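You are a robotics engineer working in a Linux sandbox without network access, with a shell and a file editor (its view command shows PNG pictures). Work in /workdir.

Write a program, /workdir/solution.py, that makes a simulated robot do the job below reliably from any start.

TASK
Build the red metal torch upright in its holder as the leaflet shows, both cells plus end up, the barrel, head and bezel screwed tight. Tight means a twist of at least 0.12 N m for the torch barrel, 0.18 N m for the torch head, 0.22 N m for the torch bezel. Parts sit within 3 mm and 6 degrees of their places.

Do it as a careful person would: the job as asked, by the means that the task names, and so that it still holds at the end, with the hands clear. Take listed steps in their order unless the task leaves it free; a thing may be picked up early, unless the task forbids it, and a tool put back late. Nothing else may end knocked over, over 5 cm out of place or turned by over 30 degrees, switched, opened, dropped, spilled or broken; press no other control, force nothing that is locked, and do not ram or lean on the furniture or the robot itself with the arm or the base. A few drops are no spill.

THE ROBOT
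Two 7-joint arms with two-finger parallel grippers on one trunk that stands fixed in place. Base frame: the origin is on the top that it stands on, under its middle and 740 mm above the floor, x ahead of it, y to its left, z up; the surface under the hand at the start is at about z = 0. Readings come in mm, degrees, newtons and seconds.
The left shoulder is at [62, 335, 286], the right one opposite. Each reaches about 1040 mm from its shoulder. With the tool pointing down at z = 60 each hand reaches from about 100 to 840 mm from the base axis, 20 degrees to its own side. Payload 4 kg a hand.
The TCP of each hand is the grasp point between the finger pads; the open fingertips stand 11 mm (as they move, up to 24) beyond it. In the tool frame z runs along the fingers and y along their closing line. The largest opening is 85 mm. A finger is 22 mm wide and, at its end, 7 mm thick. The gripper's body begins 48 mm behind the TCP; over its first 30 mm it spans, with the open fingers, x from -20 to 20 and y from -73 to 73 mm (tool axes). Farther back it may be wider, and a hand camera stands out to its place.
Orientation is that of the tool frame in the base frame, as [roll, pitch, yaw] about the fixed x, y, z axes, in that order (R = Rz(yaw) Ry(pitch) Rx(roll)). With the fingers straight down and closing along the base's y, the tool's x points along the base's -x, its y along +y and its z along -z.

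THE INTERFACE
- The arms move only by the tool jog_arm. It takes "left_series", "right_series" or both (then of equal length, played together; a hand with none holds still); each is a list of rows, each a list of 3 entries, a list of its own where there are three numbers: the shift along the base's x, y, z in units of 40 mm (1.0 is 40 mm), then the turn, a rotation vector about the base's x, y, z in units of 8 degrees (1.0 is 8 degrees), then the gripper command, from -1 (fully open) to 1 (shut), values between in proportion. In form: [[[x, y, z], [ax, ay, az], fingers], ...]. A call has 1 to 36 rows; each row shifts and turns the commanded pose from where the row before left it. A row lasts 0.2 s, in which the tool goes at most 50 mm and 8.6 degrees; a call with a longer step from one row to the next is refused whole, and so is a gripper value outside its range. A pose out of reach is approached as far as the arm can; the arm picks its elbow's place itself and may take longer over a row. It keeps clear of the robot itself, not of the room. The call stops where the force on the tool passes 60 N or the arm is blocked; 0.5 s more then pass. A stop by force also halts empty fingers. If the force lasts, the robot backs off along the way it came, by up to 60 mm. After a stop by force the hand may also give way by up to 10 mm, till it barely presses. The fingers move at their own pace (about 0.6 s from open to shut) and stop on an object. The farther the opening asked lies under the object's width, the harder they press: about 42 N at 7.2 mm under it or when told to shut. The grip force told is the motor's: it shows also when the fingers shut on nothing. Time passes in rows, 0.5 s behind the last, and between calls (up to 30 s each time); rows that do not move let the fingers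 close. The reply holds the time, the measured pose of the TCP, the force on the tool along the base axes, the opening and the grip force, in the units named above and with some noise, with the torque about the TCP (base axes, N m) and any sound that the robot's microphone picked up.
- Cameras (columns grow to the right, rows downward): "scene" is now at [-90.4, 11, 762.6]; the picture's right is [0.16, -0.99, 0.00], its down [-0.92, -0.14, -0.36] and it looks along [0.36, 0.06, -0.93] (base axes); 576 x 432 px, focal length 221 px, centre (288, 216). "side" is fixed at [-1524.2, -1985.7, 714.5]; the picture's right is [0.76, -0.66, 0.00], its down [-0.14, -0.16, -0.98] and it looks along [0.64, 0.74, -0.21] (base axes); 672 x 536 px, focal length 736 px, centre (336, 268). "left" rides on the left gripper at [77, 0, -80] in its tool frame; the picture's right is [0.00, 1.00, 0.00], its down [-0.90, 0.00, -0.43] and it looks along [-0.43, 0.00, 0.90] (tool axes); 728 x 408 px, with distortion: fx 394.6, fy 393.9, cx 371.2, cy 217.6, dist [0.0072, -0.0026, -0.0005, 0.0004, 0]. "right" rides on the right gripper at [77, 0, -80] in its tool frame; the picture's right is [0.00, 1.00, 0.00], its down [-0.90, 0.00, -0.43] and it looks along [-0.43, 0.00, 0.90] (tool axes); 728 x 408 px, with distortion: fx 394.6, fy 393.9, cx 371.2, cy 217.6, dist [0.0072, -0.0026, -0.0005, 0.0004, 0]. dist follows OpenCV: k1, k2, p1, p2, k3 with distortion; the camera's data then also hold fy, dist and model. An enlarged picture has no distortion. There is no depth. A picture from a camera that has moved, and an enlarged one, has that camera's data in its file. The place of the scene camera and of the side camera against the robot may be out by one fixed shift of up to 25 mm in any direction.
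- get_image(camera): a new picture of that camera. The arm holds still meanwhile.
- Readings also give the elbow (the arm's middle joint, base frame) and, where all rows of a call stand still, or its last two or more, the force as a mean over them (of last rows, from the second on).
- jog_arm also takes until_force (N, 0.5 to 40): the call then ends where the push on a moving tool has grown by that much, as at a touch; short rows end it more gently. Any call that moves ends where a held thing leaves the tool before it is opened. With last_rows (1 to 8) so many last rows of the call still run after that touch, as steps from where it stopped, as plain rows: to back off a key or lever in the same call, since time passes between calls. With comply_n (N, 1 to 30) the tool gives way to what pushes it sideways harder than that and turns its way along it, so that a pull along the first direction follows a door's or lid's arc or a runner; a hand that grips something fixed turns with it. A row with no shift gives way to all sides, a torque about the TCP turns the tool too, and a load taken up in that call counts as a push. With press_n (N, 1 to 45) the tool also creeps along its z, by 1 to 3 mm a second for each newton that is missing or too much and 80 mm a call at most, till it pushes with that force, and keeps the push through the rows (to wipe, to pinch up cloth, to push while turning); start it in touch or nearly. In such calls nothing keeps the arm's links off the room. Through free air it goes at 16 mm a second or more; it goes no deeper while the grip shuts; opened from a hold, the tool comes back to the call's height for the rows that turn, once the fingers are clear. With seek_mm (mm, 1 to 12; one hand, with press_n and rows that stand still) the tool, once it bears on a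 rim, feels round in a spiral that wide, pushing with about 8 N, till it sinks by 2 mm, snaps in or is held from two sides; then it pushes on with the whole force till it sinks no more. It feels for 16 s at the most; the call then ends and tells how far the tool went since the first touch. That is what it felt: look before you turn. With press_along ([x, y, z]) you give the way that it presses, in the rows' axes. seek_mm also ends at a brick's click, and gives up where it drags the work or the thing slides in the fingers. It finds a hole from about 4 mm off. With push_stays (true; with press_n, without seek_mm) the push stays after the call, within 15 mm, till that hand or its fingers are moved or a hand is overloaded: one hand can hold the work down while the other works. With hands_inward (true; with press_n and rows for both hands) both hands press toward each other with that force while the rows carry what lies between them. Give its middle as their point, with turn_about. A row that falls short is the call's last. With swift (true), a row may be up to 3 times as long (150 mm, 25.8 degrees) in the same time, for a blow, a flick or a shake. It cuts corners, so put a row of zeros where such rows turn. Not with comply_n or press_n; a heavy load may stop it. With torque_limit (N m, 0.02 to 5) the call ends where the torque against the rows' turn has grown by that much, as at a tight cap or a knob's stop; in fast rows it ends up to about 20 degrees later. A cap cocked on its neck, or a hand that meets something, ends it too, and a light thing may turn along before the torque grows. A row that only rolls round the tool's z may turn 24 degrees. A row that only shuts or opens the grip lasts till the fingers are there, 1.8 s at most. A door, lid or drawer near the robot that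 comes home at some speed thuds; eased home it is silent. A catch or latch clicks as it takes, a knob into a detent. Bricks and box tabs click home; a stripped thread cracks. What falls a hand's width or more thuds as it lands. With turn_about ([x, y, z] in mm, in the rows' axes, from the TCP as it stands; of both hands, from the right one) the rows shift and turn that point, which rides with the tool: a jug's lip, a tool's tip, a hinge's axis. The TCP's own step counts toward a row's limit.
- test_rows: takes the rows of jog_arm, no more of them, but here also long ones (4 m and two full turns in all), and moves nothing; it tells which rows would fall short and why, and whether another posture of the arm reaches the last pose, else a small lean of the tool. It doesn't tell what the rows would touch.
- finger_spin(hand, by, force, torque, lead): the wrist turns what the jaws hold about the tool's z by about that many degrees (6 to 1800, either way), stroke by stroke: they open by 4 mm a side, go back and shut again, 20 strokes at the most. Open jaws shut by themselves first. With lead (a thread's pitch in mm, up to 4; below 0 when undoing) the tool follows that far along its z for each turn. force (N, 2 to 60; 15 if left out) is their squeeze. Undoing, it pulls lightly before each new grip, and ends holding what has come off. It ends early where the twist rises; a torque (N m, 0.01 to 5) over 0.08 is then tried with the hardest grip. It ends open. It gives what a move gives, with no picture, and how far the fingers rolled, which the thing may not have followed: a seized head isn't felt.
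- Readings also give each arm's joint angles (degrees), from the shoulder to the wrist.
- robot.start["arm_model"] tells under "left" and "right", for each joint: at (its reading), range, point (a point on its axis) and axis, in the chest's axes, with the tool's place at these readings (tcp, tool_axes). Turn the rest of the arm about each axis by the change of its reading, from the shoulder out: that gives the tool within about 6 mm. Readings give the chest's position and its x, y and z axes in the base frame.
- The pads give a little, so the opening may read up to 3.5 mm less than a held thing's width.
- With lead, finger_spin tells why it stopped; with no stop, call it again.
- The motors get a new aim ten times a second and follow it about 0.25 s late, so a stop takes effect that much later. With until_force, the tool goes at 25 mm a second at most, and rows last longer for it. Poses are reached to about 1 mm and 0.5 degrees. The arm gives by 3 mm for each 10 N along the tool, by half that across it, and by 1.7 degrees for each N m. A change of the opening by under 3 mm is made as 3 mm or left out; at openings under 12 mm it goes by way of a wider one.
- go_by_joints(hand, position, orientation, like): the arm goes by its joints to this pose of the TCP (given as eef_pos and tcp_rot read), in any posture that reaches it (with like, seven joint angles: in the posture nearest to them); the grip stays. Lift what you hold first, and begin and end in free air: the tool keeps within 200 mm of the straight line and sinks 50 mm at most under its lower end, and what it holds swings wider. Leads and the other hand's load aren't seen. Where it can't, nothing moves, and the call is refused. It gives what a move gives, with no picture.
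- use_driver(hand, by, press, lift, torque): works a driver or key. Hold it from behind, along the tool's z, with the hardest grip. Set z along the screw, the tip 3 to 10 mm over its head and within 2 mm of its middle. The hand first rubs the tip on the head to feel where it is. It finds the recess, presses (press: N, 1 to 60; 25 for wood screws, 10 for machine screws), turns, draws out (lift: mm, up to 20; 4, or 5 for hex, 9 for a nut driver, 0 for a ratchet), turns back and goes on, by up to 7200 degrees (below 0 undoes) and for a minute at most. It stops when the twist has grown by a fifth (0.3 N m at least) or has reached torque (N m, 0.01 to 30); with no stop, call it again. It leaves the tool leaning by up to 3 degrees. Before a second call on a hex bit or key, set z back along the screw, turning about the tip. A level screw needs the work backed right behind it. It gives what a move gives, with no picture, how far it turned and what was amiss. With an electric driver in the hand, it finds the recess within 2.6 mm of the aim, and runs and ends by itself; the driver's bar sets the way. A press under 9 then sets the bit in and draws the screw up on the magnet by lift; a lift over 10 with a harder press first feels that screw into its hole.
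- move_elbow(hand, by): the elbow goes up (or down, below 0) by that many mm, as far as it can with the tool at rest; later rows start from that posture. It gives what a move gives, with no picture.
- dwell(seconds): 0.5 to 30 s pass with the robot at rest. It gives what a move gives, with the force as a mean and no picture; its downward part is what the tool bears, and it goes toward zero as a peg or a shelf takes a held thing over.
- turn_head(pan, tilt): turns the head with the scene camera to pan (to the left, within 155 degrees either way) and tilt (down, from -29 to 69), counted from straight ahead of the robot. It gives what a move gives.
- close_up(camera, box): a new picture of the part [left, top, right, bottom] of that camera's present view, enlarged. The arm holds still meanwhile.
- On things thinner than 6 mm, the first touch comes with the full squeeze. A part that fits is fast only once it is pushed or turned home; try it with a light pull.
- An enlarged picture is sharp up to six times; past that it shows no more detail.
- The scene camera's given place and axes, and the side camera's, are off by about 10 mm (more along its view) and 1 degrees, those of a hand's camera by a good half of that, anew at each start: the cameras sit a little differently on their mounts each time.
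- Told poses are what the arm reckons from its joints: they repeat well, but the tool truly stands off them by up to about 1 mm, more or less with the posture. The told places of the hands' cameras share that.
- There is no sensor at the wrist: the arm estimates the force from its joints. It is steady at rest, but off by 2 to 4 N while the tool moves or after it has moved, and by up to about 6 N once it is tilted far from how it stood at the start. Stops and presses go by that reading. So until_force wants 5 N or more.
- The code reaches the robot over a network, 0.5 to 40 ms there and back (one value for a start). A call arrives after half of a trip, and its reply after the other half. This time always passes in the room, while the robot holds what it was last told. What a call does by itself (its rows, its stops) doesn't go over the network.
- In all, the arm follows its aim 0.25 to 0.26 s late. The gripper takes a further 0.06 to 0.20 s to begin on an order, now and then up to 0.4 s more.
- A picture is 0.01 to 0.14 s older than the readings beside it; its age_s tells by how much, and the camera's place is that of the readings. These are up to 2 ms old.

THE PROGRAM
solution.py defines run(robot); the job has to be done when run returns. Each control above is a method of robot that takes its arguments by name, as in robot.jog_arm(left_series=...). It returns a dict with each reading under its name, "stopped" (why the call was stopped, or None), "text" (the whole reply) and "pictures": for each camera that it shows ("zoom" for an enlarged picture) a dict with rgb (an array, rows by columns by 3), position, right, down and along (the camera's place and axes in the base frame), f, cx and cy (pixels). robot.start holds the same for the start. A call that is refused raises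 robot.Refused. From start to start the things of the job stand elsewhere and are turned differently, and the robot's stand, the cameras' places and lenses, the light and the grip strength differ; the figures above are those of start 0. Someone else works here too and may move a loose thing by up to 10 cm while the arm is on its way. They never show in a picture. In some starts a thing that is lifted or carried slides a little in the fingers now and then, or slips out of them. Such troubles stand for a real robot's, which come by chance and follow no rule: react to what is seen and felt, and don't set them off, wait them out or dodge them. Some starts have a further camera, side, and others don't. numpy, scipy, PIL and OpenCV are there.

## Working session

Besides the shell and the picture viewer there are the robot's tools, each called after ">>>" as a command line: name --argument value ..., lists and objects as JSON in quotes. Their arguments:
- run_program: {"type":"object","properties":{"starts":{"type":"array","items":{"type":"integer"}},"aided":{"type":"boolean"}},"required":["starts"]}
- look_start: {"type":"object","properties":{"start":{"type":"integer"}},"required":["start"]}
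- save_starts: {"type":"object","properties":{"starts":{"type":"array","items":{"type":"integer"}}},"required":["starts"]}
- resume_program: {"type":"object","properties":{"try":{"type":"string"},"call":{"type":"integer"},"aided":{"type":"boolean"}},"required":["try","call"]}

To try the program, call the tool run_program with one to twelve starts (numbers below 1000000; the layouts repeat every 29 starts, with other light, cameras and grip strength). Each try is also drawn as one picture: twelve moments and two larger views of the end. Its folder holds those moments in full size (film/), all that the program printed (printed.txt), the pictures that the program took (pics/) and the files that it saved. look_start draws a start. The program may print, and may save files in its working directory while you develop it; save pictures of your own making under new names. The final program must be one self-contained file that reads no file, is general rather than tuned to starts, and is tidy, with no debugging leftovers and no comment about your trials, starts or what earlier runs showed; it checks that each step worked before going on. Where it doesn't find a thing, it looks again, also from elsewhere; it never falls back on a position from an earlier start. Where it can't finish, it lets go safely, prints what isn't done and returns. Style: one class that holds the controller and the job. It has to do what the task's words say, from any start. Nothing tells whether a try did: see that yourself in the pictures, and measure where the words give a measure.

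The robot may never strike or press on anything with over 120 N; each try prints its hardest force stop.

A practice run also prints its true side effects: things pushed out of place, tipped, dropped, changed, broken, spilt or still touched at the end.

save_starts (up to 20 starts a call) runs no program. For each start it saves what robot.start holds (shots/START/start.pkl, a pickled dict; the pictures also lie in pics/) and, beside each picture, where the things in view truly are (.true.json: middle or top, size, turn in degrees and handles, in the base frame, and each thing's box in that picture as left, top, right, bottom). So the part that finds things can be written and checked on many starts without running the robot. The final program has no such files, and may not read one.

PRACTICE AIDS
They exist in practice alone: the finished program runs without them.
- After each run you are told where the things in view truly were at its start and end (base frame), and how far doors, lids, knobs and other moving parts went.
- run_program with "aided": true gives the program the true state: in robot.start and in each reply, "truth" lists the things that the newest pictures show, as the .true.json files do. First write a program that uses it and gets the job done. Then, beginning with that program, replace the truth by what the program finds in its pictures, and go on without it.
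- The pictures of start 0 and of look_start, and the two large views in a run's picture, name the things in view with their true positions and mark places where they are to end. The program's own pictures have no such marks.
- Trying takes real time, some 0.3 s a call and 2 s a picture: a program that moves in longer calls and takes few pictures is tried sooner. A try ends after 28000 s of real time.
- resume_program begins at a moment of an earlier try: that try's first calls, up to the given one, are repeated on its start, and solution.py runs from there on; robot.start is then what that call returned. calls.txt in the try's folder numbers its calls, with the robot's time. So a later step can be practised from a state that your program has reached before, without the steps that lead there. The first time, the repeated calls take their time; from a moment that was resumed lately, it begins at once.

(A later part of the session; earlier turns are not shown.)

```bash
cd /workdir/dev; cat p3_vis.py p3a_find.py
```

```text
# ---------------------------------------------------------------- the parts and their shapes

MATERIALS = "mbnckwgrlox"
GRAIN = 0.25


def outline(sides, profile, stretch=1.0):
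    """One piece of a part: a round or many-sided section along a profile 'radius,height,material ...'.

    The profile runs outward along the foot, up the outside and inward over the top. A capital
    material marks a corner of the profile that shows as a reliable edge."""
    rows = [row.split(",") for row in profile.split()]
    corners, materials = np.array([row[:2] for row in rows], float), [row[2] for row in rows]
    dots = np.int32(np.round(corners / GRAIN))
    skin = np.zeros(dots.max(0)[::-1] + 2, np.uint8)
    solid = cv2.fillPoly(skin.copy(), [dots], 1)
    for a, b, material in zip(dots.tolist(), dots[1:].tolist(), materials):
        cv2.line(skin, a, b, MATERIALS.index(material.lower()))
    depth, nearest = ndimage.distance_transform_edt(skin == 0, return_indices=True)
    return Record(sides=sides, stretch=stretch, corners=corners, materials=materials,
                  chart=solid * (depth > 0) * skin[tuple(nearest)])


PIECES = {
    "holder": [outline(4, "0,0,b 37,0,b 37,7.5,B 0,7.5,b", 54 / 37),
               outline(6, "16.4,8,c 26,8,C 26,22,C 17.6,22,C 16.4,20.3,c 16.4,8,c")],
    "peg": [outline(4, "0,0,c 28,0,c 28,7.5,C 0,7.5,c"), outline(0, "0,7.5,c 12.8,7.5,c 12.8,24,c 11.3,28,c 0,28,c")],
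    "cap": [outline(6, "0,0,k 16,0,K 16,22,K 0,22,k"),
            outline(0, "0,22,x 13.2,22,x 13.2,29.6,w 12,31,W 6,31,G 0,31,g")],
    "barrel": [outline(0, "13.7,0,r 16,0,R 16,24,r 16.5,24,r 16.5,80,r 16,80,r 16,106,X 15.3,106,x 15.3,114,r "
                          "14.8,116,R 13.7,116,r 13.7,0,r")],
    "cell": [outline(0, "0,0,w 13.1,0,N 13.1,32,W 13.1,47.7,w 12.4,48.5,W 3.3,48.5,w 3.3,50,w 0,50,w")],
    "led": [outline(0, "0,0,g 12.4,0,o 13.2,4,o 14.5,4,o 14.5,11.4,G 13.9,12,g 10,12.3,W 2.8,12.3,g 2.3,14,g 0,14,g")],
    "head": [outline(0, "15.7,0,k 19,0,K 19.3,13,k 19,13,k 23.5,29,k 23.5,32,k 22.2,32.5,X 22.2,40,K 21.5,42,K "
                        "20,42,k 18,28,k 10,20,k 15.7,18,k 15.7,0,k")],
    "reflector": [outline(0, "4,0,x 10,0,x 17.5,18,x 18.5,20,x 22,20,x 22,23,W 17.5,23,X 4,2,x 4,0,x")],
    "lens": [outline(0, "0,0,l 15.5,0,l 17,5,l 22,5,L 22,10,L 0,10,l")],
    "bezel": [outline(0, "22.5,0,r 25.5,0,R 25.8,13,r 25.5,16.5,r 24.3,20,R 19,20,R 19,17,r 22.5,17,r 22.5,0,r")],
}
HEIGHT = {name: max(piece.corners[:, 1].max() for piece in pieces) for name, pieces in PIECES.items()}
WIDTH = {name: 2 * pieces[0].corners[:, 0].max() for name, pieces in PIECES.items()}
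RADIUS = {**{name: width / 2 for name, width in WIDTH.items()}, "holder": 65.5, "peg": 39.6, "cap": 18.5}


def thing_at(name, at, R=np.eye(3)):
    """A part with the middle of its foot at this place and its axis along the third column of R."""
    return Record(name=name, at=np.array(at, float), R=np.array(R))


def changed(record, **fields):
    return Record(**{**vars(record), **fields})


def on_axis(thing, share):
    return thing.at + thing.R[:, 2] * HEIGHT[thing.name] * share


def span(name):
    """The radius of a ball round the part's middle that holds it."""
    return np.hypot(RADIUS[name], HEIGHT[name] / 2)


def thing_cylinders(thing):
    """Cylinders that take up the thing's room."""
    found = []
    for piece in PIECES[thing.name]:
        (_, foot), (r, top) = piece.corners.min(0), piece.corners.max(0)
        posts = [(0, 0, top, r * (1.15 if piece.sides == 6 else 1))]
        if piece.sides == 4:
            long, bolts = r * piece.stretch, 4 * (thing.name == "holder")
            posts = [(0, s * (long - r), top, r) for s in (-1, 1)]
            posts += [(x, y, top + bolts, 11) for x in (10 - r, r - 10) for y in (10 - long, long - 10)]
        found += [cylinder(thing.at + thing.R @ (x, y, foot), thing.at + thing.R @ (x, y, z), radius)
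                  for x, y, z, radius in posts]
    return found


def section(piece, count):
    """Points round a piece of radius 1, and the level outward normals there."""
    a = (np.arange(count) + 0.5) * 2 * np.pi / count
    face = np.round(a * piece.sides / (2 * np.pi)) * 2 * np.pi / piece.sides if piece.sides else a
    points = np.c_[np.cos(a), piece.stretch * np.sin(a), 0 * a] / np.cos(a - face)[:, None]
    return points, np.c_[np.cos(face), np.sin(face), 0 * a]


def pierce(thing, origins, directions, stride=0.6):
    """The material that each ray meets first in the thing; 0 where it misses."""
    origins, directions = np.float32((origins - thing.at) @ thing.R), np.float32(directions @ thing.R)
    nearest = (([0, 0, HEIGHT[thing.name] / 2] - origins) * directions).sum(1, keepdims=True)
    along = np.float32(np.maximum(nearest + np.arange(-span(thing.name), span(thing.name), stride), 0.8))
    x, y, z = (origins[..., [k]] + along * directions[:, [k]] for k in range(3))
    met = np.zeros(x.shape, np.uint8)
    for piece in PIECES[thing.name]:
        faces = np.arange(piece.sides // 2) * 2 * np.pi / max(piece.sides, 1)
        r = np.max([np.abs(np.cos(a) * x + np.sin(a) / piece.stretch * y) for a in faces], 0) if piece.sides else np.hypot(x, y)
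        met = np.maximum(met, cv2.remap(piece.chart, np.float32(r / GRAIN), z / GRAIN, cv2.INTER_NEAREST))
    return met[np.arange(len(met)), (met > 0).argmax(1)]


def edges(thing, picture, others=()):
    """Points on the thing's edges that the picture shows and the edges' directions, in the thing's frame."""
    eye = (picture.at - thing.at) @ thing.R
    points, directions = [], []
    for piece in PIECES[thing.name]:
        ring, out = section(piece, 72)
        rises = unit(np.diff(piece.corners, axis=0))
        for k, ((r, z), material) in enumerate(zip(piece.corners, piece.materials)):
            if material.isupper():
                rim = r * ring + z * UP
                seen = np.any([((eye - rim) * (rise[1] * out - rise[0] * UP)).sum(1) > 0
                               for rise in rises[max(k - 1, 0):k + 1]], 0)
                points.append(rim[seen])
                directions.append(np.cross(UP, out[seen]))
            if k < len(rises) and not piece.sides and rises[k, 1] > 0.5 and piece.corners[k + 1, 1] > z + 3:
                end = piece.corners[k + 1]
                lean = (r + (eye[2] - z) * rises[k, 0] / rises[k, 1]) / (np.hypot(*eye[:2]) + 1e-6)
                for turn in (-np.arccos(lean), np.arccos(lean)) if abs(lean) < 1 else ():
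                    side = turns(UP, np.degrees(turn)) @ unit(eye * [1, 1, 0])
                    line = np.linspace(piece.corners[k], end, int((end[1] - z) / 1.5) + 2)[1:-1]
                    points.append(line[:, :1] * side + line[:, 1:] * UP)
                    directions.append(np.tile(rises[k, 0] * side + rises[k, 1] * UP, (len(line), 1)))
    points, directions = np.vstack(points), np.vstack(directions)
    placed = points @ thing.R.T + thing.at
    seen = in_frame(picture, project(picture, placed), 3) & ~screened(picture.at, placed, picture.screens)
    for solid in (thing, *others):
        seen &= pierce(solid, placed, unit(picture.at - placed)) == 0
    return points[seen], directions[seen]


def nudged(thing, x, frame=np.eye(3)):
    """The thing shifted along and turned about the frame's axes, round its top."""
    turn, top = Rotation.from_rotvec(frame @ x[3:], degrees=True).as_matrix(), on_axis(thing, 1)
    return changed(thing, at=top + turn @ (thing.at - top) + frame @ x[:3], R=turn @ thing.R)


def spun(thing, degrees):
    """The thing turned about the vertical through its middle."""
    turn, middle = turns(UP, degrees), on_axis(thing, 0.5)
    return changed(thing, at=middle + turn @ (thing.at - middle), R=turn @ thing.R)


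def misses(camera, thing, match):
    """How far the thing's edges lie from the matched ones, softened for outliers, in units of their scatter."""
    pixels = project(camera, match.points @ thing.R.T + thing.at)
    miss = ((pixels - match.pixels) * match.normals).sum(1) / match.scatter
    return miss / (1 + miss ** 2) ** 0.25


def fit_edges(picture, thing, sigma, search=3.0, frame=np.eye(3), others=()):
    """Refines a thing's pose on its edges in the picture, sought up to search away.

    sigma holds how far it may be shifted along and turned about the frame's axes. The result is a
    copy of the thing, whose 'fit' is the share of its edges that were found."""
    points, directions = edges(thing, picture, others)
    if len(points) < 30:
        return changed(thing, fit=0.0)
    scale = picture.focal[0] / np.linalg.norm(on_axis(thing, 1) - picture.at)
    image = cv2.GaussianBlur(np.sqrt(np.float32(picture.rgb) + 4), (0, 0), max(0.6, 0.1 * scale))
    x, sigma, step = np.zeros(6), np.array(sigma, float), max(0.3, 0.06 * scale)

    def pixels_at(y, local=points):
        pose = nudged(thing, y, frame)
        return project(picture, local @ pose.R.T + pose.at)

    def contrast(reach):
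        """Edge strength across each edge point, out to reach either way."""
        pixels = pixels_at(x)
        normals = unit(pixels_at(x, points + 0.1 * directions) - pixels) @ [[0, 1], [-1, 0]]
        offsets = np.arange(-int(reach / step) - 2, int(reach / step) + 3) * step
        colours = sample(image, pixels[:, None] + offsets[:, None] * normals[:, None])
        strength = np.linalg.norm(colours[:, 4:] - colours[:, :-4], axis=2)
        return pixels, normals, offsets[2:-2], strength / (strength + 0.8)

    if search:
        pixels, normals, offsets, strength = contrast(1.6 * search * scale + 2)
        shifts = np.c_[tuple(grid(*[np.linspace(-search, search, int(8 * search) + 1) * scale] * 2))]
        index = np.clip(np.round((normals @ shifts.T - offsets[0]) / step).astype(int), 0, len(offsets) - 1)
        goal = pixels + shifts[np.take_along_axis(ndimage.maximum_filter1d(strength, 5), index, 1).sum(0).argmax()]
        x = least_squares(lambda y: np.r_[(pixels_at(y) - goal).ravel() / scale, y / sigma], x).x
    for window in (1.5, 1.0, 0.7, 0.5, 0.4):
        reach = max(window * scale, 1.6)
        pixels, normals, offsets, strength = contrast(reach)
        peak = (strength[:, 1:-1] >= strength[:, :-2]) & (strength[:, 1:-1] >= strength[:, 2:])
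        merit = peak * strength[:, 1:-1] * (1 - 0.5 * (offsets[1:-1] / reach) ** 2)
        found, offset = merit.max(1) > 0.2, offsets[1:-1][merit.argmax(1)]
        match = Record(points=points[found], pixels=(pixels + offset[:, None] * normals)[found],
                       normals=normals[found], scatter=max(0.12 * scale, 0.3))
        x = least_squares(lambda y: np.r_[misses(picture, nudged(thing, y, frame), match) / 4, y / sigma],
                          x, max_nfev=12).x
    fitted = nudged(thing, x, frame)
    strength = merit.max(1)[found] * (np.abs(misses(picture, fitted, match)) < 1.5)
    return changed(fitted, match=match, fit=np.clip((strength - 0.2) / 0.3, 0, 1).sum() / len(points))


def shifted_camera(camera, x):
    """The camera moved along and turned about its own axes."""
    return changed(camera, at=camera.at + camera.axes @ x[:3],
                   axes=camera.axes @ Rotation.from_rotvec(x[3:], degrees=True).as_matrix())


def adjust_views(thing, sigma, frame, sightings, mount):
    """The shift of a hand's camera and the thing's pose that best explain (picture, match) pairs of it.

    sigma is as for fit_edges, and mount tells likewise how far the camera may sit from its known place."""
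    spread = np.r_[mount, sigma, np.tile([0.4, 0.4, 0.4, 0.06, 0.06, 0.06], len(sightings))]

    def residuals(x):
        rows = (x * spread).reshape(-1, 6)
        pose = nudged(thing, rows[1], frame)
        return np.concatenate([x] + [misses(shifted_camera(picture, rows[0] + own), pose, match) / 4
                                     for (picture, match), own in zip(sightings, rows[2:])])

    rows = (least_squares(residuals, np.zeros(len(spread)), max_nfev=40).x * spread).reshape(-1, 6)
    return rows[0], nudged(thing, rows[1], frame)


def upright(thing):
    return thing.R[2, 2] > 0.95


def lean_of(thing):
    """The angle between the part's axis and the vertical."""
    return np.degrees(np.arccos(np.clip(thing.R[2, 2], -1, 1)))


def doubts(thing, across, rise, lean):
    """The sigma and frame for a fit of a thing whose place, height and lean are in doubt by this much."""
    if abs(thing.R[2, 2]) > 0.95:
        return [across, across, rise, lean, lean, 5 if PIECES[thing.name][0].sides else 0.01], np.eye(3)
    return [across, across, rise, 0.01, lean, 5], turns(UP, np.degrees(np.arctan2(thing.R[1, 2], thing.R[0, 2])))


def best_fit(picture, thing, doubt, search, others):
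    """The best of the edge fits that start from the poses with which the thing's own may be confused."""
    sigma, frame = doubts(thing, *doubt)
    guesses = [spun(thing, spin) for spin in (range(-28, 30, 7) if thing.name == "cap" else (0, -6, 6) if sigma[5] > 1 else (0,))]
    if not upright(thing) and search > 5:
        guesses = [changed(guess, at=guess.at + shift * guess.R[:, 2]) for guess in guesses for shift in (0, -8, 8)]
    fits = [fit_edges(picture, guess, sigma, search, frame, others) for guess in guesses]
    return fit_edges(picture, max(fits, key=lambda fit: fit.fit), sigma, 0, frame, others)


def joint_fit(pictures, thing, search, others):
    """The pose of a thing that may lean or lie high, from several pictures together."""
    seen = max((best_fit(picture, thing, (5, 2, 2), search, others) for picture in pictures), key=lambda fit: fit.fit)
    for reach, doubt in ((4, (5, 5, 5)), (1, (3, 3, 3)), (0, (0.5, 0.5, 0.2))):
        sigma, frame = doubts(seen, *doubt)
        fits = [fit_edges(picture, seen, np.minimum(sigma, [5, 5, 2, 2, 2, 2]), reach, frame, others) for picture in pictures]
        sightings = [(picture, fit.match) for picture, fit in zip(pictures, fits) if fit.fit > 0.35]
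        seen = adjust_views(seen, sigma, frame, sightings, np.full(6, 1e-3))[1]
    return changed(seen, fit=np.mean([fit.fit for fit in fits]))


# ---------------------------------------------------------------- finding the parts by their colours

PITCH = 1.5
PLANE = 12.0
# For each material: its tints against the mat's, and how widely they spread.
COLOURS = {
    "m": ((0.02, 0.01, -0.15), (0.06, 0.04, 0.30)),  # mat
    "b": ((0.23, 0.24, -0.20), (0.09, 0.05, 0.25)),  # blue
    "n": ((0.00, 0.18, -0.45), (0.25, 0.08, 0.35)),  # navy
    "c": ((0.49, 0.10, 0.35), (0.05, 0.04, 0.28)),  # cream
    "k": ((0.20, 0.09, -1.40), (0.20, 0.09, 0.45)),  # black
    "w": ((0.46, 0.16, 0.35), (0.05, 0.04, 0.25)),  # white
    "g": ((0.58, -0.30, 0.20), (0.12, 0.28, 0.30)),  # gold
    "r": ((1.60, 0.16, -1.05), (0.40, 0.08, 0.38)),  # red
    "l": ((0.32, 0.13, 0.10), (0.04, 0.03, 0.10)),  # clear
    "o": ((0.40, -0.45, -0.35), (0.25, 0.35, 0.40)),  # gold that mirrors the mat
    "x": ((0.44, 0.15, 0.05), (0.07, 0.04, 0.40)),  # silver
}


def evidence(rgb, tint):
    """For each material, how much likelier it makes these colours than mat or clutter do (a logarithm)."""
    t, odds = tints(rgb) - tint, {}
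    for material, (mean, spread) in COLOURS.items():
        off = ((t - np.float32(mean)) / np.float32(spread)) ** 2
        odds[material] = np.minimum(np.exp(-0.5 * off.sum(-1)) * 0.15 / np.prod(spread), 8)
    # Red metal may mirror or lie in deep shade; gold and the lens may shine.
    odds["r"] = np.maximum(odds["r"], 5 * ((t[..., 0] > 0.62) & (np.abs(t[..., 1] - 0.13) < 0.19)))
    odds["g"] = np.maximum(odds["g"], 8 * (rgb[..., :2].min(-1) > 240))
    odds["l"] = np.maximum(odds["l"], odds["x"] / 4)
    return np.log((0.3 + np.array([odds[material] for material in MATERIALS])) / (1 + odds["m"] / 2))


def likeness(picture, thing, tint, others=()):
    """The mean evidence that the colours in the picture give for the thing at its pose."""
    ball = np.random.default_rng(0).uniform(-1, 1, (1500, 3)) * [RADIUS[thing.name], RADIUS[thing.name], HEIGHT[thing.name] / 2]
    points = on_axis(thing, 0.5) + ball @ thing.R.T
    pixels, materials = project(picture, points), pierce(thing, picture.at[None], unit(points - picture.at))
    seen = (materials > 0) & in_frame(picture, pixels) & ~screened(picture.at, points, picture.screens)
    for other in others:
        seen &= pierce(other, points, unit(picture.at - points)) == 0
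    if seen.sum() < 30:
        return 0.0
    return evidence(sample(picture.rgb, pixels[None, seen])[0], tint)[materials[seen], np.arange(seen.sum())].mean()


def resting(name, lie, spin, middle=(0, 0, 0)):
    """A part on the bench with its axis turned from upright by lie, toward the heading spin."""
    R = turns(UP, spin) @ turns([0, 1, 0], lie)
    height = abs(R[2, 2]) * HEIGHT[name] / 2 + np.sin(np.radians(lie)) * WIDTH[name] / 2
    return thing_at(name, np.array([middle[0], middle[1], height]) - R[:, 2] * HEIGHT[name] / 2, R)


def spins(name, lie):
    sides = PIECES[name][0].sides
    return range(0, 360 if lie % 180 else 180 if name == "holder" else 360 // sides if sides else 1, 15)


@functools.lru_cache(maxsize=None)
def stencil(name, lie, spin, slant, height):
    """A resting part and a rim of mat round it, seen from above its x axis and cast on the level PLANE.

    Gives a sample of places (in steps of PITCH), their materials, and the area that each stands for."""
    thing = resting(name, lie, spin)
    eye = height * np.array([np.tan(np.radians(slant)), 0, 1])
    middle = eye + (on_axis(thing, 0.5) - eye) * (height - PLANE) / (height - on_axis(thing, 0.5)[2])
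    pitch = PITCH * (2 if span(name) > 40 else 1)
    steps = np.arange(-1, 1, pitch / (1.5 * span(name) + 8)) * (1.5 * span(name) + 8)
    places = np.c_[tuple(grid(steps, steps, [0]))] + middle
    met = pierce(thing, eye[None], unit(places - eye), 0.9)
    away = pitch * ndimage.distance_transform_edt(met.reshape(len(steps), -1) == 0).ravel()
    chosen = np.random.default_rng(0).permutation(np.flatnonzero((away == 0) | (np.abs(away - 5.2) < 3)))
    return places[chosen[:600], :2] / PITCH, met[chosen[:600]].astype(int), pitch ** 2 * max(len(chosen) / 600, 1)


def spot_things(picture, kinds):
    """The resting parts of these kinds (name, lie) that the picture shows.

    Each has a 'fit', the mean evidence on it, lessened where its colours go on beyond it."""
    tint, reach = mat_tint(picture.rgb), picture.at[2]
    if tint is None:
        return []
    steps = np.arange(-reach - 120, reach + 120, PITCH)
    plane = np.stack(np.meshgrid(picture.at[0] + steps, picture.at[1] + steps, [PLANE], indexing="ij"), -1)[:, :, 0]
    pixels = project(picture, plane)
    shown = in_frame(picture, pixels, 2)
    coarse = shown[::3, ::3].copy()
    coarse[coarse] = ~screened(picture.at, plane[::3, ::3][coarse], picture.screens + [0, 0, 0, 2])
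    shown &= np.kron(coarse, np.ones((3, 3), bool))[:len(steps), :len(steps)]
    rgb = sample(cv2.GaussianBlur(picture.rgb, (0, 0), 0.3 * picture.focal[0] / reach + 0.1), pixels)[shown]
    odds, mat = np.zeros((len(MATERIALS),) + shown.shape, np.float32), np.zeros(shown.shape, np.float32)
    odds[:, shown], mat[shown] = evidence(rgb, tint), is_mat(tints(rgb) - tint)
    away = plane[..., :2] - picture.at[:2]
    seeds = (cv2.blur(shown - mat, (35, 35)) > 0.12) & (cv2.blur(mat, (75, 75)) > 0.08) & shown
    seeds = 2 * np.argwhere((seeds & (np.linalg.norm(away, axis=2) < reach))[::2, ::2])
    tiles = (seeds // int(reach / 8 / PITCH)) @ [1000, 1]
    height, found = int(1.3 ** round(np.log(reach) / np.log(1.3))), []
    for tile in np.unique(tiles):
        cells = seeds[tiles == tile] @ [len(steps), 1]
        x, y = -away.reshape(-1, 2)[cells].mean(0)
        azimuth, slant = np.degrees(np.arctan2(y, x)), np.degrees(np.arctan2(np.hypot(x, y), reach))
        turn = turns(UP, azimuth)[:2, :2].T
        for name, lie in kinds:
            tried = []
            for spin in spins(name, lie):
                places, materials, area = stencil(name, lie, spin, 5 * round(slant / 5), height)
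                offsets = np.round(places @ turn).astype(int) @ [len(steps), 1]
                weights, index = np.where(materials, 1, 0.4), offsets + materials * shown.size
                few = cells[np.argsort(-odds.take(cells[:, None] + index[:50], mode="clip") @ weights[:50])[:10]]
                scores = odds.take(few[:, None] + index, mode="clip") @ weights * area
                tried.append((scores.max(), spin, few[scores.argmax()], offsets, materials))
            score, spin, cell, offsets, materials = max(tried, key=lambda entry: entry[0])
            body, rim, materials = cell + offsets[materials > 0], cell + offsets[materials == 0], materials[materials > 0]
            seen = shown.take(body, mode="clip").mean()
            fit = odds.take(body + materials * shown.size, mode="clip").mean() / max(seen, 0.8)
            if fit > 0.4 and seen > 0.6 and mat.take(rim, mode="clip").mean() > 0.25:
                thing = resting(name, lie, spin + azimuth, plane.reshape(-1, 3)[cell])
                found.append((score, changed(thing, fit=fit), body, rim, np.bincount(materials) / len(body)))
    claimed, kept = np.zeros(shown.shape, bool), []
    for _, thing, body, rim, shares in sorted(found, key=lambda entry: -entry[0]):
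        if claimed.take(body, mode="clip").mean() < 0.4:
            own = np.zeros(shown.shape, np.uint8)
            own.put(body, 1, mode="clip")
            claimed |= (cv2.morphologyEx(own, cv2.MORPH_CLOSE, disc(4)) > 0) & (odds[np.flatnonzero(shares)].max(0) > 0)
            alike = odds[np.flatnonzero(shares > 0.25)].max(0) > 0.3
            kept.append((thing, rim[(alike | ~shown).take(rim, mode="clip")], len(rim)))
    return [changed(thing, fit=thing.fit * (1 - (1 - 0.6 * claimed.take(beyond, mode="clip")).sum() / count) ** 2)
            for thing, beyond, count in kept]


def shows(picture, thing):
    """Whether the thing's place is in the picture, unscreened and seen steeply enough to be spotted."""
    middle = on_axis(thing, 0.5)
    return bool(in_frame(picture, project(picture, middle), 20) and unit(picture.at - middle)[2] > 0.73
                and not screened(picture.at, middle[None], picture.screens + [0, 0, 0, 3])[0])


def apart(a, b):
    return np.linalg.norm((on_axis(a, 0.5) - on_axis(b, 0.5))[:2])


def gather(pictures, kinds):
    """The parts that the pictures agree on, surest first; 'fit' is the mean over the pictures that show their place."""
    groups = []
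    for thing in sorted((t for picture in pictures for t in spot_things(picture, kinds)), key=lambda t: -t.fit):
        group = next((g for g in groups if g[0].name == thing.name and apart(g[0], thing) < 22
                      and g[0].R[:, 2] @ thing.R[:, 2] > 0.9), None)
        groups.append([thing]) if group is None else group.append(thing)
    things = []
    for group in groups:
        fits, chances = [t.fit for t in group], sum(shows(picture, group[0]) for picture in pictures)
        shift = np.average([on_axis(t, 0.5) for t in group], 0, fits) - on_axis(group[0], 0.5)
        things.append(changed(group[0], at=group[0].at + shift, fit=sum(fits) / (max(chances, len(fits)) + 0.5)))
    return sorted(things, key=lambda t: -t.fit)


AS_LAID_OUT = [(name, 0) for name in PIECES] + [("barrel", 90)]


# ---------------------------------------------------------------- the bench

CELL = 4.0
TALLEST = 280.0
BENCH = np.stack(np.meshgrid(np.arange(-360, 720, CELL), np.arange(-1000, 1000, CELL), [0.0], indexing="ij"), -1)[:, :, 0]
LEVELS = np.arange(0, TALLEST, 2 * CELL)
LEAFLET = Record(half=210.0, deep=193.0, slope=np.radians(54))


def bench_view(picture):
    """For each cell of the bench: whether the picture shows it, whether as bare mat and whether as paper."""
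    pixels, tint = project(picture, BENCH), mat_tint(picture.rgb)
    shown = in_frame(picture, pixels, 3) & (tint is not None)
    shown[shown] = ~screened(picture.at, BENCH[shown], picture.screens + [0, 0, 0, 3])
    t = sample(tints(picture.rgb) - (0 if tint is None else tint), pixels)
    return shown, shown & is_mat(t), shown & (np.abs(t[..., :2] - (0.47, 0.12)).max(-1) < 0.1) & (t[..., 2] > -0.1)


def find_leaflets(bare, paper):
    """The leaflets' lower edges, from the share of pictures that show each cell as mat and as paper.

    Each is given as its middle and axes: toward its back, along the edge, up."""
    side, found = np.float32(paper - bare), []
    offsets = np.stack(np.meshgrid(*[np.arange(-62, 63) * CELL] * 2, [0.0], indexing="ij"), -1)[:, :, 0]
    best, heading = np.full(side.shape, -1.0), np.zeros(side.shape)
    for yaw in range(360):
        back, along, _ = np.moveaxis(offsets @ turns(UP, yaw), -1, 0)
        within = np.abs(along) < LEAFLET.half
        edge = np.clip(back / CELL, -1, 1) * (np.abs(back) < 14) * within
        ends = np.where(within, 1, -1) * (np.abs(np.abs(along) - LEAFLET.half) < 24) * (np.abs(back - 10) < 10)
        kernel = 0.7 * edge / np.abs(edge).sum() + 0.3 * ends / np.abs(ends).sum()
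        score = cv2.filter2D(side, -1, np.float32(kernel), borderType=cv2.BORDER_CONSTANT)
        heading[score > best], best = yaw, np.maximum(best, score)
    while best.max() > 0.55:
        cell = np.unravel_index(best.argmax(), best.shape)
        found.append(Record(at=BENCH[cell], R=turns(UP, heading[cell]), fit=best.max()))
        best[np.linalg.norm(BENCH - BENCH[cell], axis=-1) < 1.8 * LEAFLET.half] = 0
    return found


def leaflet_distance(points, leaflet):
    """Signed distance to the wedge under a leaflet, or a little less."""
    back, along, up = np.moveaxis((points - leaflet.at) @ leaflet.R, -1, 0)
    face = up * np.cos(LEAFLET.slope) - back * np.sin(LEAFLET.slope)
    sides = np.stack([face, np.abs(along) - LEAFLET.half, back - LEAFLET.deep])
    return np.maximum(np.hypot(*np.maximum(sides[:2], 0)) + np.minimum(sides.max(0), 0), sides[2])
```

```bash
cd /workdir/dev; cat p3b_grip.py p4_ctl.py
```

```text
# ---------------------------------------------------------------- the steps, and how the parts are gripped

PLATE = 8.0
LEAD = 1.5
THREAD = 4.5
TRIES = 16
# For each part in the leaflet's order: the height of its foot where it is let go and where it then rests, the part
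# that it is aimed by, and the least twist (N m) that makes it tight. Of the two cells, the upper one is listed.
STEPS = [Record(name=name, let_go=let_go, rest=rest, guide=guide, twist=twist) for name, let_go, rest, guide, twist in (
    ("cap", 8, 8, "holder", 0), ("barrel", 34.5, 34.5, "cap", 0.12), ("cell", 108, 89, "barrel", 0),
    ("led", 141, 140, "barrel", 0), ("head", 140, 139.5, "led", 0.18), ("reflector", 159.5, 157.5, "head", 0),
    ("lens", 177, 175, "reflector", 0), ("bezel", 173, 172.5, "lens", 0.22))]
GRIP_HEIGHT = {"cap": 15.5, "barrel": 86, "cell": 39, "led": 4.5, "head": 21, "reflector": 18, "lens": 3.5, "bezel": 4}


def grip_opening(name):
    """What the fingers are told to shut to: delicate parts get a light grip."""
    return WIDTH[name] - 5 if name in ("reflector", "lens", "led") else 0


def across(thing):
    """The part's width between the fingers."""
    return WIDTH[thing.name] if upright(thing) else 2 * RADIUS[thing.name]


def convincing(seen):
    """Whether the edges and colours that were measured are those of the part. The barrel mirrors other colours."""
    return seen.fit + 0.15 * np.clip(seen.likeness, 0 if seen.name == "barrel" else -2, 1) > 0.6


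def sits_at(seen, seat):
    return apart(seen, seat) < 3.5 and -6 < seen.at[2] - seat.at[2] < 2.5 and lean_of(seen) < 5


def grips_on(thing):
    """Grips, best first, with the tool tilted from the part's axis; the tool's point 'pad' is on that axis at 'height'."""
    tip, grips = tip_length(WIDTH[thing.name] - 2), []
    if upright(thing):
        for tilt in (0, 12, 24, 36, 48, -12, -24, -36):
            lean = np.sin(np.radians(tilt))
            x = -np.clip(25 * lean, -6, 6)
            grips.append(Record(tilt=tilt, pad=np.array([x, 0, tip]), cost=1.5 * abs(tilt) + 20 * (tilt < 0),
                                height=GRIP_HEIGHT[thing.name] + (11 - abs(x)) * abs(lean)))
    else:
        for tilt, share, floor in zip(*grid((40, 55, 70, 90, 110, 130, -55, -70, -90, -110), (0.6, 0.75, 0.4), (3, 8))):
            lean, level = np.abs([np.sin(np.radians(tilt)), np.cos(np.radians(tilt))])
            depth = max(4, (WIDTH[thing.name] / 2 - floor - 11 * level) / lean)
            grips.append(Record(tilt=tilt, pad=np.array([0, 0, tip - depth]), height=share * HEIGHT[thing.name],
                                cost=abs(abs(tilt) - 55) / 2 + 10 * (tilt < 0) + 200 * abs(share - 0.6) + 6 * floor))
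    return sorted(grips, key=lambda grip: grip.cost)


def azimuths(thing, grip):
    """The sides of the part from which it can be gripped."""
    if not upright(thing):
        return np.array([0.0 if grip.tilt > 0 else 180.0])
    return np.arange(30.0, 390, 60 if thing.name == "cap" else 15)


def tool_poses(thing, grip, sides):
    R = thing.R @ tool_frame(sides, grip.tilt)
    return thing.at + grip.height * thing.R[:, 2] - R @ grip.pad, R


def into_frame(p, R, thing):
    return changed(thing, at=R.T @ (thing.at - p), R=R.T @ thing.R)


def out_of_frame(p, R, thing):
    return changed(thing, at=p + R @ thing.at, R=R @ thing.R)


def filling(thing):
    """Balls (x, y, z, radius) along the thing's axis."""
    radius, height = RADIUS[thing.name], HEIGHT[thing.name]
    end = min(0.7 * radius / height, 0.5)
    return np.array([[*on_axis(thing, share), radius] for share in np.linspace(end, 1 - end, int(height / radius) + 1)])


def level_heading(R):
    """The level direction toward the camera's side of a tool that closes level."""
    return unit(np.cross(UP, R[..., 1]))


# ---------------------------------------------------------------- the job

class TorchJob:
    def __init__(self, robot):
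        self.robot = robot
        self.state = robot.start
        self.rng = np.random.default_rng(0)
        self.arms = {h: arm_from(robot.start["arm_model"][h], np.array(robot.start["chest position"])) for h in HANDS}
        self.opening = {h: 85.0 for h in HANDS}
        self.load = {h: None for h in HANDS}
        self.lens, self.correction = {}, {h: np.zeros(6) for h in HANDS}
        for hand in HANDS:
            lens, (p, R) = picture_from(robot.start["pictures"][hand]), self.pose(hand)
            lens.at, lens.axes = R.T @ (lens.at - p), R.T @ lens.axes
            self.lens[hand] = lens
        self.fixed = list(MAST)
        for arm in self.arms.values():
            x, y, z = arm.shoulder
            self.fixed += [cylinder((x, y, 0), (x, y, z), 48), cylinder((x - 36, y, 0), (x - 36, y, 110), 32)]
        self.room = None
        self.bulk = None
        self.views = []
        self.leaflets = []
        self.things = []
        self.stack = []
        self.tint = {}
        self.last_seen = {}
        self.holder = None
        self.setbacks = 0

    # ------------------------------------------------------------ readings and moves

    def call(self, control, **arguments):
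        try:
            reply = getattr(self.robot, control)(**arguments)
        except self.robot.Refused as refusal:
            raise Setback("%s was refused: %s" % (control, refusal))
        if "left_eef_pos" in reply:
            self.state = reply
        return reply

    def pose(self, hand):
        return (np.array(self.state[hand + "_eef_pos"], float),
                Rotation.from_euler("xyz", self.state[hand + "_tcp_rot"], degrees=True).as_matrix())

    def joints(self, hand):
        return np.array(self.state[hand + "_joint angles"], float)

    def width(self, hand):
        return float(self.state[hand + "_grip_width"])

    def jog(self, hand, steps, **options):
        """Plays (shift, turn) steps; returns why the arm stopped early, or None."""
        fingers = float(np.clip(1 - self.opening[hand] / 42.5, -1, 1))
        rows = [[[float(v) / 40 for v in shift], [float(v) / 8 for v in turn], fingers] for shift, turn in steps]
        for first in range(0, len(rows), 36):
            stopped = self.call("jog_arm", **{hand + "_series": rows[first:first + 36]}, **options)["stopped"]
            if stopped:
                return stopped
        return None

    def move(self, hand, p, R=None, step=20.0, **options):
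        """A straight move of the TCP, in rows of at most step."""
        at, frame = self.pose(hand)
        turn = Rotation.from_matrix((frame if R is None else R) @ frame.T).as_rotvec(degrees=True)
        n = int(max(1, np.ceil(np.linalg.norm(p - at) / step), np.ceil(np.linalg.norm(turn) / 6)))
        return self.jog(hand, [((p - at) / n, turn / n)] * n, **options)

    def set_fingers(self, hand, opening):
        self.opening[hand] = float(np.clip(opening, 0, 85))
        self.jog(hand, [(np.zeros(3), np.zeros(3))])

    # ------------------------------------------------------------ keeping clear

    def robot_balls(self, hand, q=None, width=None):
        """Balls (x, y, z, radius) that fill this arm and its hand."""
        p, R, points, _ = forward(self.arms[hand], self.joints(hand) if q is None else q)
        width = self.width(hand) if width is None else width
        tool, (centres, radii) = np.vstack([finger_balls(width), body_balls(width)]), link_balls(points)
        return np.vstack([np.c_[tool[:, :3] @ R[0].T + p, tool[:, 3]], np.c_[centres[0], radii]])

    def screens(self, hand, q=None, width=None):
        """Balls for all of the robot that may stand between this hand's camera (or the head's) and the bench."""
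        balls = [np.c_[c[:3] + np.linspace(-1, 1, int(2.5 * c[6] / c[7]) + 2)[:, None] * max(c[6] - c[7] / 2, 0) * c[3:6],
                       np.full(int(2.5 * c[6] / c[7]) + 2, 1.05 * c[7])] for c in self.fixed if c[7] < 100]
        for h in HANDS:
            own = self.robot_balls(h, q, width) if h == hand else self.robot_balls(h)
            balls.append(np.delete(own, len(finger_balls(0)), 0) if h == hand else own)
        return np.vstack(balls)

    def solids(self, skip=()):
        return [c for thing in self.things if not any(thing is s for s in skip) for c in thing_cylinders(thing)]

    def room_distance(self, points):
        """Distance to the walls and to the bulky things on the bench."""
        low, high = self.room
        walls = np.minimum(points[..., :2] - low, high - points[..., :2]).min(-1)
        if self.bulk is None:
            return np.minimum(walls, points[..., 2] - TALLEST)
        index = np.round((points - BENCH[0, 0]) / [CELL, CELL, 2 * CELL]).astype(int)
        index = np.clip(index, 0, np.array(self.bulk.shape) - 1)
        above = np.maximum(points[..., 2] - (self.bulk.shape[2] - 1) * 2 * CELL, 0)
        bulk = self.bulk[index[..., 0], index[..., 1], index[..., 2]] + above
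        return np.min([walls, bulk] + [leaflet_distance(points, leaflet) + 3 for leaflet in self.leaflets], 0)

    def clearance(self, hand, q, width, touch=(), load=None, other=PARKED, margin=0):
        """The room to spare round the arm in each posture (below 0: too close), with the other arm in its posture.

        The fingers may be at the things in touch; the hand and its load keep the margin besides."""
        spare = np.full(len(q), -1e3)
        good = ~np.isnan(q[:, 0])
        if not good.any():
            return spare
        p, R, points, _ = forward(self.arms[hand], q[good])

        def placed(balls):
            return np.float32(p[:, None] + balls[:, :3] @ R.transpose(0, 2, 1)), balls[:, 3]

        def gap(a, ra, b, rb):
            return (np.linalg.norm(a[:, :, None] - b[:, None], axis=-1) - ra[:, None] - rb).min((1, 2))

        (body, rb), (links, rl) = placed(body_balls(width)), link_balls(points)
        tips, rt = placed(finger_balls(width) if load is None else np.vstack([finger_balls(width), load]))
        other = self.robot_balls(OTHER[hand], other)[len(finger_balls(0)):]
        links, upper = np.float32(links), slice(0, 5)
        gaps = [gap(body, rb, links[:, upper], rl[upper]) - 15, gap(tips, rt, links[:, upper], rl[upper]) - 15,
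                gap(body[:, [0, 8, 14]], rb[[0, 8, 14]], links[:, 7:12], rl[7:12]) - 20]
        for centres, radii, reserve, solids, floor in ((tips, rt, 1 + margin, self.solids(touch), 50 if touch else 0),
                                                       (body, rb, 4 + margin, self.solids(), 0),
                                                       (links[:, 3:], rl[3:], 12, self.solids(), 0)):
            near = np.minimum(cylinder_distance(centres, solids), self.room_distance(centres) - 3)
            near = np.minimum(near, cylinder_distance(centres, self.fixed) - 10)
            gaps += [(np.minimum(near, centres[..., 2] + floor) - radii).min(1) - reserve,
                     gap(centres, radii, np.float32(other[None, :, :3]), other[:, 3]) - 25]
        spare[good] = np.min(gaps, 0)
        return spare

    def route(self, hand, goal):
        """Postures from the present one to the goal with clear straight lines in joint space between them."""
        arm, ends = self.arms[hand], np.array([self.joints(hand), goal])
        spare = functools.partial(self.clearance, hand, width=self.width(hand), load=self.load_balls(hand),
                                  other=self.joints(OTHER[hand]), margin=10)
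        at_ends, weights = spare(ends), np.array([1, 1, 1, 1, 0.7, 0.7, 0.3])

        def advance(a, b):
            """How far the arm gets from a toward b, and whether that is all the way."""
            line = np.linspace(a, b, int(np.abs((b - a) * weights).max() / 1.5) + 2)
            need = np.minimum(0, (at_ends - 2 + 0.25 * np.abs(line[:, None] - ends).max(2)).min(1))
            for first in range(0, len(line), 24):
                blocked = np.flatnonzero(spare(line[first:first + 24]) < need[first:first + 24])
                if len(blocked):
                    return line[max(first + blocked[0] - 3, 0)], False
            return b, True

        def grow(paths, target):
            nearest = min(paths, key=lambda path: np.linalg.norm((path[-1] - target) * weights))
            reached, whole = advance(nearest[-1], target)
            paths.append(nearest + [reached])
            return whole

        def aim(tries):
            shares = self.rng.random(7) if tries % 3 else self.rng.random()
            scatter = self.rng.normal(0, 8 + tries / 8, 7) - self.rng.random() * np.array([0, 25, 0, 20, 0, 0, 0])
            return np.clip(ends[0] + shares * (goal - ends[0]) + scatter, arm.low + 10, arm.high - 10)

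        if advance(*ends)[1]:
            return [goal]
        trees = [[[end]] for end in ends]
        p, R, _, _ = forward(arm, ends)
        for tree, raised in zip(trees, follow(arm, ends, p + 100 * UP, R, 6)):
            if not np.isnan(raised[0]):
                grow(tree, raised)
        for tries in range(500):
            grow(trees[tries % 2], aim(tries))
            if grow(trees[1 - tries % 2], trees[tries % 2][-1][-1]):
                break
        else:
            raise Setback("no clear way for the %s arm" % hand)
        path = trees[0][-1] + trees[1][-1][-2::-1]
        for _ in range(3):
            path = [q for a, b in zip(path, path[1:]) for q in np.linspace(a, b, 3, endpoint=False)] + [path[-1]]
            short, k = [path[0]], 0
            while k < len(path) - 1:
                k = next((n for n in range(len(path) - 1, k + 1, -1) if advance(path[k], path[n])[1]), k + 1)
                short.append(path[k])
            path = short[::-1]
        return path[-2::-1]

    def travel(self, hand, goal):
        """Takes the arm through free air to this posture, in pieces that are nearly straight for the tool too."""
        arm = self.arms[hand]
        if np.abs(goal - self.joints(hand)).max() < 0.5:
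            return
        for target in self.route(hand, goal):
            start = self.joints(hand)
            ends = forward(arm, np.linspace(start, target, 3))[0]
            pieces = int(np.sqrt(np.linalg.norm(ends[1] - (ends[0] + ends[2]) / 2) / 35)) + 1
            for q in np.linspace(start, target, pieces + 1)[1:]:
                p, R, _, _ = forward(arm, q)
                reply = self.call("go_by_joints", hand=hand, position=p[0].tolist(), like=q.tolist(),
                                  orientation=Rotation.from_matrix(R[0]).as_euler("xyz", degrees=True).tolist())
                if reply["stopped"]:
                    raise Setback("the %s arm was stopped: %s" % (hand, reply["stopped"]))

    def travel_to_any(self, hand, goals):
        """Travels to the first of these postures that can be reached; returns its index."""
        for index, goal in enumerate(goals[:5]):
            try:
                self.travel(hand, goal)
                return index
            except Setback as setback:
                print(setback)
                if self.load[hand] and not self.holding(hand):
                    raise
        raise Setback("the %s arm reaches none of the poses" % hand)

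    def parked(self, hand):
        return np.abs(self.joints(hand) - PARKED).max() < 10

    def park(self, hand):
        """Stands the arm up over its own base, above the other arm's work."""
        if not self.parked(hand):
            self.travel_to_any(hand, [PARKED + [0, lean, 0, 0, 0, 0, 0] for lean in (0, 6, -6)])

    def take_turn(self, hand):
        """Gives the bench to this hand."""
        self.park(OTHER[hand])

    # ------------------------------------------------------------ cameras

    def camera_at(self, hand, p, R):
        """The hand's camera with the tool at this pose."""
        lens = self.lens[hand]
        return shifted_camera(changed(lens, at=p + R @ lens.at, axes=R @ lens.axes), self.correction[hand])

    def corrected(self, picture):
        """The picture with the camera where it is now known to sit."""
        camera = shifted_camera(picture.told, self.correction[picture.hand])
        return changed(picture, at=camera.at, axes=camera.axes)

    def snap(self, hand, point=None, radius=None):
        """A picture from the hand's camera: all of its view, or enlarged round a point."""
        if point is None:
            shot = self.call("get_image", camera=hand)["pictures"][hand]
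        else:
            camera = self.camera_at(hand, *self.pose(hand))
            size = np.array(camera.rgb.shape[1::-1])
            half = size * np.clip(1.1 * camera.focal[1] * radius / ((point - camera.at) @ camera.axes[:, 2]) / size[1],
                                  1 / 12, 0.45)
            middle = np.clip(project(camera, point), half, size - half)
            box = np.r_[np.ceil(middle - half), np.floor(middle + half)].astype(int).tolist()
            shot = self.call("close_up", camera=hand, box=box)["pictures"]["zoom"]
        told = picture_from(shot)
        told = changed(told, hand=hand, screens=self.screens(hand))
        return self.corrected(changed(told, told=told))

    # ------------------------------------------------------------ the bench

    def find_room(self):
        """The arms keep over the bench or where the robot already stood, for walls may adjoin it."""
        self.call("turn_head", pan=0, tilt=69)
        mat = np.zeros(BENCH.shape[:2], bool)
        for shot in (self.robot.start["pictures"]["scene"], self.call("get_image", camera="scene")["pictures"]["scene"]):
            picture = picture_from(shot)
            pixels, t = project(picture, BENCH), tints(picture.rgb)
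            mat |= is_mat(sample(t - mat_tint(picture.rgb), pixels)) & in_frame(picture, pixels)
        self.stood = np.vstack([self.robot_balls(h) for h in HANDS] + [[*MAST[2][:3], 70]])
        self.set_room(mat, 15)

    def set_room(self, mat, doubt):
        seen = BENCH[cv2.morphologyEx(np.uint8(mat), cv2.MORPH_OPEN, disc(3)) > 0][:, :2]
        self.bench = np.percentile(seen, [0.3, 99.7], axis=0)
        low = np.minimum(self.bench[0] + doubt, (self.stood[:, :2] - self.stood[:, 3:]).min(0) - 16)
        high = np.maximum(self.bench[1] - doubt, (self.stood[:, :2] + self.stood[:, 3:]).max(0) + 16)
        self.room = (low, high)

    def lookouts(self, hand, heights=(430, 520), count=500):
        """Random clear postures from which the hand's camera looks down on the bench."""
        side = np.sign(self.arms[hand].shoulder[1])
        eye = np.c_[self.rng.uniform(-60, 480, count), side * self.rng.uniform(-150, 800, count),
                    self.rng.uniform(*heights, count)]
        R = tool_frame(self.rng.uniform(-180, 180, count), self.rng.uniform(5, 35, count))
        q = inverse(self.arms[hand], eye - R @ self.lens[hand].at, R, self.rng.normal(0, 12, count))
        return q[self.clearance(hand, q, 85, margin=12) > 3]

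    def cover(self, hand, spots, wanted, enough):
        """Yields pictures from lookouts, chosen one by one to show as much as possible of what is still wanted."""
        self.set_fingers(hand, 85)
        q = self.lookouts(hand)
        shown = np.zeros((len(q), len(spots)), bool)
        for k, (p, R) in enumerate(zip(*forward(self.arms[hand], q)[:2])):
            camera = self.camera_at(hand, p, R)
            steep = unit(camera.at - spots)[:, 2] > 0.8
            shown[k] = in_frame(camera, project(camera, spots), 25) & steep
            shown[k, shown[k]] = ~screened(camera.at, spots[shown[k]], self.screens(hand, q[k], 85) + [0, 0, 0, 8])
        while len(q):
            gain = shown @ wanted
            k = np.argmax(gain / (1 + np.abs(q - self.joints(hand)).max(1) / 500))
            if gain[k] < enough:
                return
            try:
                self.take_turn(hand)
                self.travel(hand, q[k])
            except Setback as setback:
                print(setback)
            else:
                wanted[shown[k]] *= 0.25
                yield self.snap(hand)
            q, shown = np.delete(q, k, 0), np.delete(shown, k, 0)

    def survey(self):
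        """Looks over the bench with both hands' cameras."""
        x, y = grid(np.arange(max(self.bench[0, 0], -80), min(self.bench[1, 0], 440), 30),
                    np.arange(max(self.bench[0, 1], -720), min(self.bench[1, 1], 820), 30))
        spots = np.c_[x, y, 0 * x]
        spots = spots[cylinder_distance(spots + 20 * UP, self.fixed) > 15]
        wanted = np.ones(len(spots))
        for hand in HANDS:
            own = np.sign(self.arms[hand].shoulder[1]) * spots[:, 1] > -30
            mine = wanted * own if hand == HANDS[0] else wanted
            for picture in self.cover(hand, spots, mine, 22):
                self.views.append(picture)
            wanted = np.where(own, mine, wanted)

    def take_stock(self):
        """Finds the leaflets, the parts and whatever else stands on the bench in the survey's pictures."""
        pictures = [self.corrected(picture) for picture in self.views]
        shown, bare, paper = np.array([bench_view(picture) for picture in pictures]).swapaxes(0, 1)
        self.set_room(bare.any(0), 0)
        count = np.maximum(shown.sum(0), 1)
        self.leaflets = [leaflet for leaflet in find_leaflets(bare.sum(0) / count, paper.sum(0) / count)
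                         if self.on_bench(leaflet.at + 40 * leaflet.R[:, 0], 0)]
        backs = [(leaflet.at + LEAFLET.deep * leaflet.R[:, 0])[:2] for leaflet in self.leaflets]
        self.bench = np.percentile(np.vstack([self.bench, *backs]), [0, 100], axis=0)
        self.things = []
        for thing in self.plausible(gather(pictures, AS_LAID_OUT)):
            if len(self.named(thing.name)) < 1 + (thing.name == "cell") and not self.taken(thing):
                self.things.append(thing)
        for thing in self.things:
            self.raise_onto_plate(thing)
        for hand in HANDS:
            tints_seen = [mat_tint(picture.rgb) for picture in pictures if picture.hand == hand]
            self.tint[hand] = np.median([tint for tint in tints_seen if tint is not None], 0)
        self.map_bulk(pictures, shown, bare)

    def raise_onto_plate(self, thing):
        """A part that stands over the plate of the holder or of the peg stands on it."""
        for plate in self.named("holder") + self.named("peg"):
            piece, offset = PIECES[plate.name][0], (thing.at - plate.at) @ plate.R
            if thing.name in GRIP_HEIGHT and upright(thing) and (
                    np.abs(offset[:2] / [1, piece.stretch]) < WIDTH[plate.name] / 2).all():
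                thing.at[2] = PLATE

    def on_bench(self, points, margin):
        return ((points[..., :2] > self.bench[0] + margin) & (points[..., :2] < self.bench[1] - margin)).all(-1)

    def named(self, name):
        return [thing for thing in self.things if thing.name == name]

    def plausible(self, things):
        return [thing for thing in things if thing.fit > 0.3 and self.on_bench(thing.at, 0)
                and cylinder_distance(on_axis(thing, 0.5), self.fixed) > 0
                and all(leaflet_distance(thing.at * [1, 1, 0], leaflet) > 0 for leaflet in self.leaflets)]

    def taken(self, thing):
        """Whether a known thing is already where this one seems to be. The barrel may be on the peg."""
        return any(apart(thing, other) < 22 and {thing.name, other.name} != {"barrel", "peg"} for other in self.things)

    def map_bulk(self, pictures, shown, bare):
        """Carves the room that other things take up: every ray that ends on the mat or on a known part is free."""
        free = np.zeros(BENCH.shape[:2] + (len(LEVELS) + 1,), bool)
        free[..., -1] = True
        known = np.vstack([filling(thing) for thing in self.things] + [[0, 0, -100, 0]]) + [0, 0, 0, 9]
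        for picture, seen, through in zip(pictures, shown, bare.copy()):
            through[seen] |= screened(picture.at, BENCH[seen], known)
            through = cv2.morphologyEx(np.uint8(through), cv2.MORPH_CLOSE, disc(1))
            eye = (picture.at - BENCH[0, 0])[1::-1] / CELL
            for k, z in enumerate(LEVELS[LEVELS < picture.at[2] - 60]):
                scale = 1 - z / picture.at[2]
                shrink = np.c_[scale * np.eye(2), (1 - scale) * eye]
                free[..., k] |= cv2.warpAffine(through, shrink, through.shape[::-1], flags=cv2.INTER_NEAREST) > 0
        foot = self.on_bench(BENCH, 12) & ~free[..., 0] & (cylinder_distance(BENCH + 20 * UP, self.fixed) > 25)
        mapped = np.zeros_like(foot)
        for leaflet in self.leaflets:
            back, along, _ = np.moveaxis((BENCH - leaflet.at) @ leaflet.R, -1, 0)
            mapped |= (back > -60) & (np.abs(along) < LEAFLET.half + np.where(back < 40, 50, 8))
        tall = cv2.dilate(cv2.morphologyEx(np.uint8(foot & ~mapped), cv2.MORPH_OPEN, disc(28 / CELL)), disc(40 / CELL))
        low = cv2.dilate(cv2.morphologyEx(np.uint8(foot & shown.any(0)), cv2.MORPH_OPEN, disc(12 / CELL)), disc(2))
        height = np.where(mapped, 0, np.maximum(tall * TALLEST, low * 60.0))
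        taken = ~free & (np.r_[LEVELS, TALLEST] < height[..., None])
        self.bulk = np.float32(ndimage.distance_transform_edt(~taken, (CELL, CELL, 2 * CELL))) - CELL

    def vantages(self, hand, point, radius, distance, tilts=(-5, 35), count=400):
        """Clear postures, nearest first, from which the hand's camera has a free view of a ball round the point."""
        lens, width = self.lens[hand], self.width(hand)
        R = tool_frame(self.rng.uniform(-180, 180, count), self.rng.uniform(*tilts, count))
        sight = unit(np.c_[self.rng.uniform(-0.25, 0.25, count), self.rng.uniform(-0.25, 0.1, count), np.ones(count)])
        reach = self.rng.uniform(*distance, count)[:, None]
        p = point - np.einsum("nij,nj->ni", R, lens.at + reach * sight @ lens.axes.T)
        q = inverse(self.arms[hand], p, R, self.rng.normal(0, 15, count))
        q = q[self.clearance(hand, q, width, load=self.load_balls(hand), margin=15) > 3]
        q = q[np.argsort(np.abs(q - self.joints(hand)).max(1))]
        return np.array([posture for posture in q if self.sees(hand, posture, width, point, radius)]).reshape(-1, 7)

    def sees(self, hand, q, width, point, radius):
        p, R, _, _ = forward(self.arms[hand], q)
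        camera = self.camera_at(hand, p[0], R[0])
        rim = point + radius * np.array([(0, 0), (1, 0), (0, 1), (-1, 0), (0, -1)]) @ camera.axes[:, :2].T
        return in_frame(camera, project(camera, rim), 8).all() and not screened(
            camera.at, rim, self.screens(hand, q, width)).any()
```

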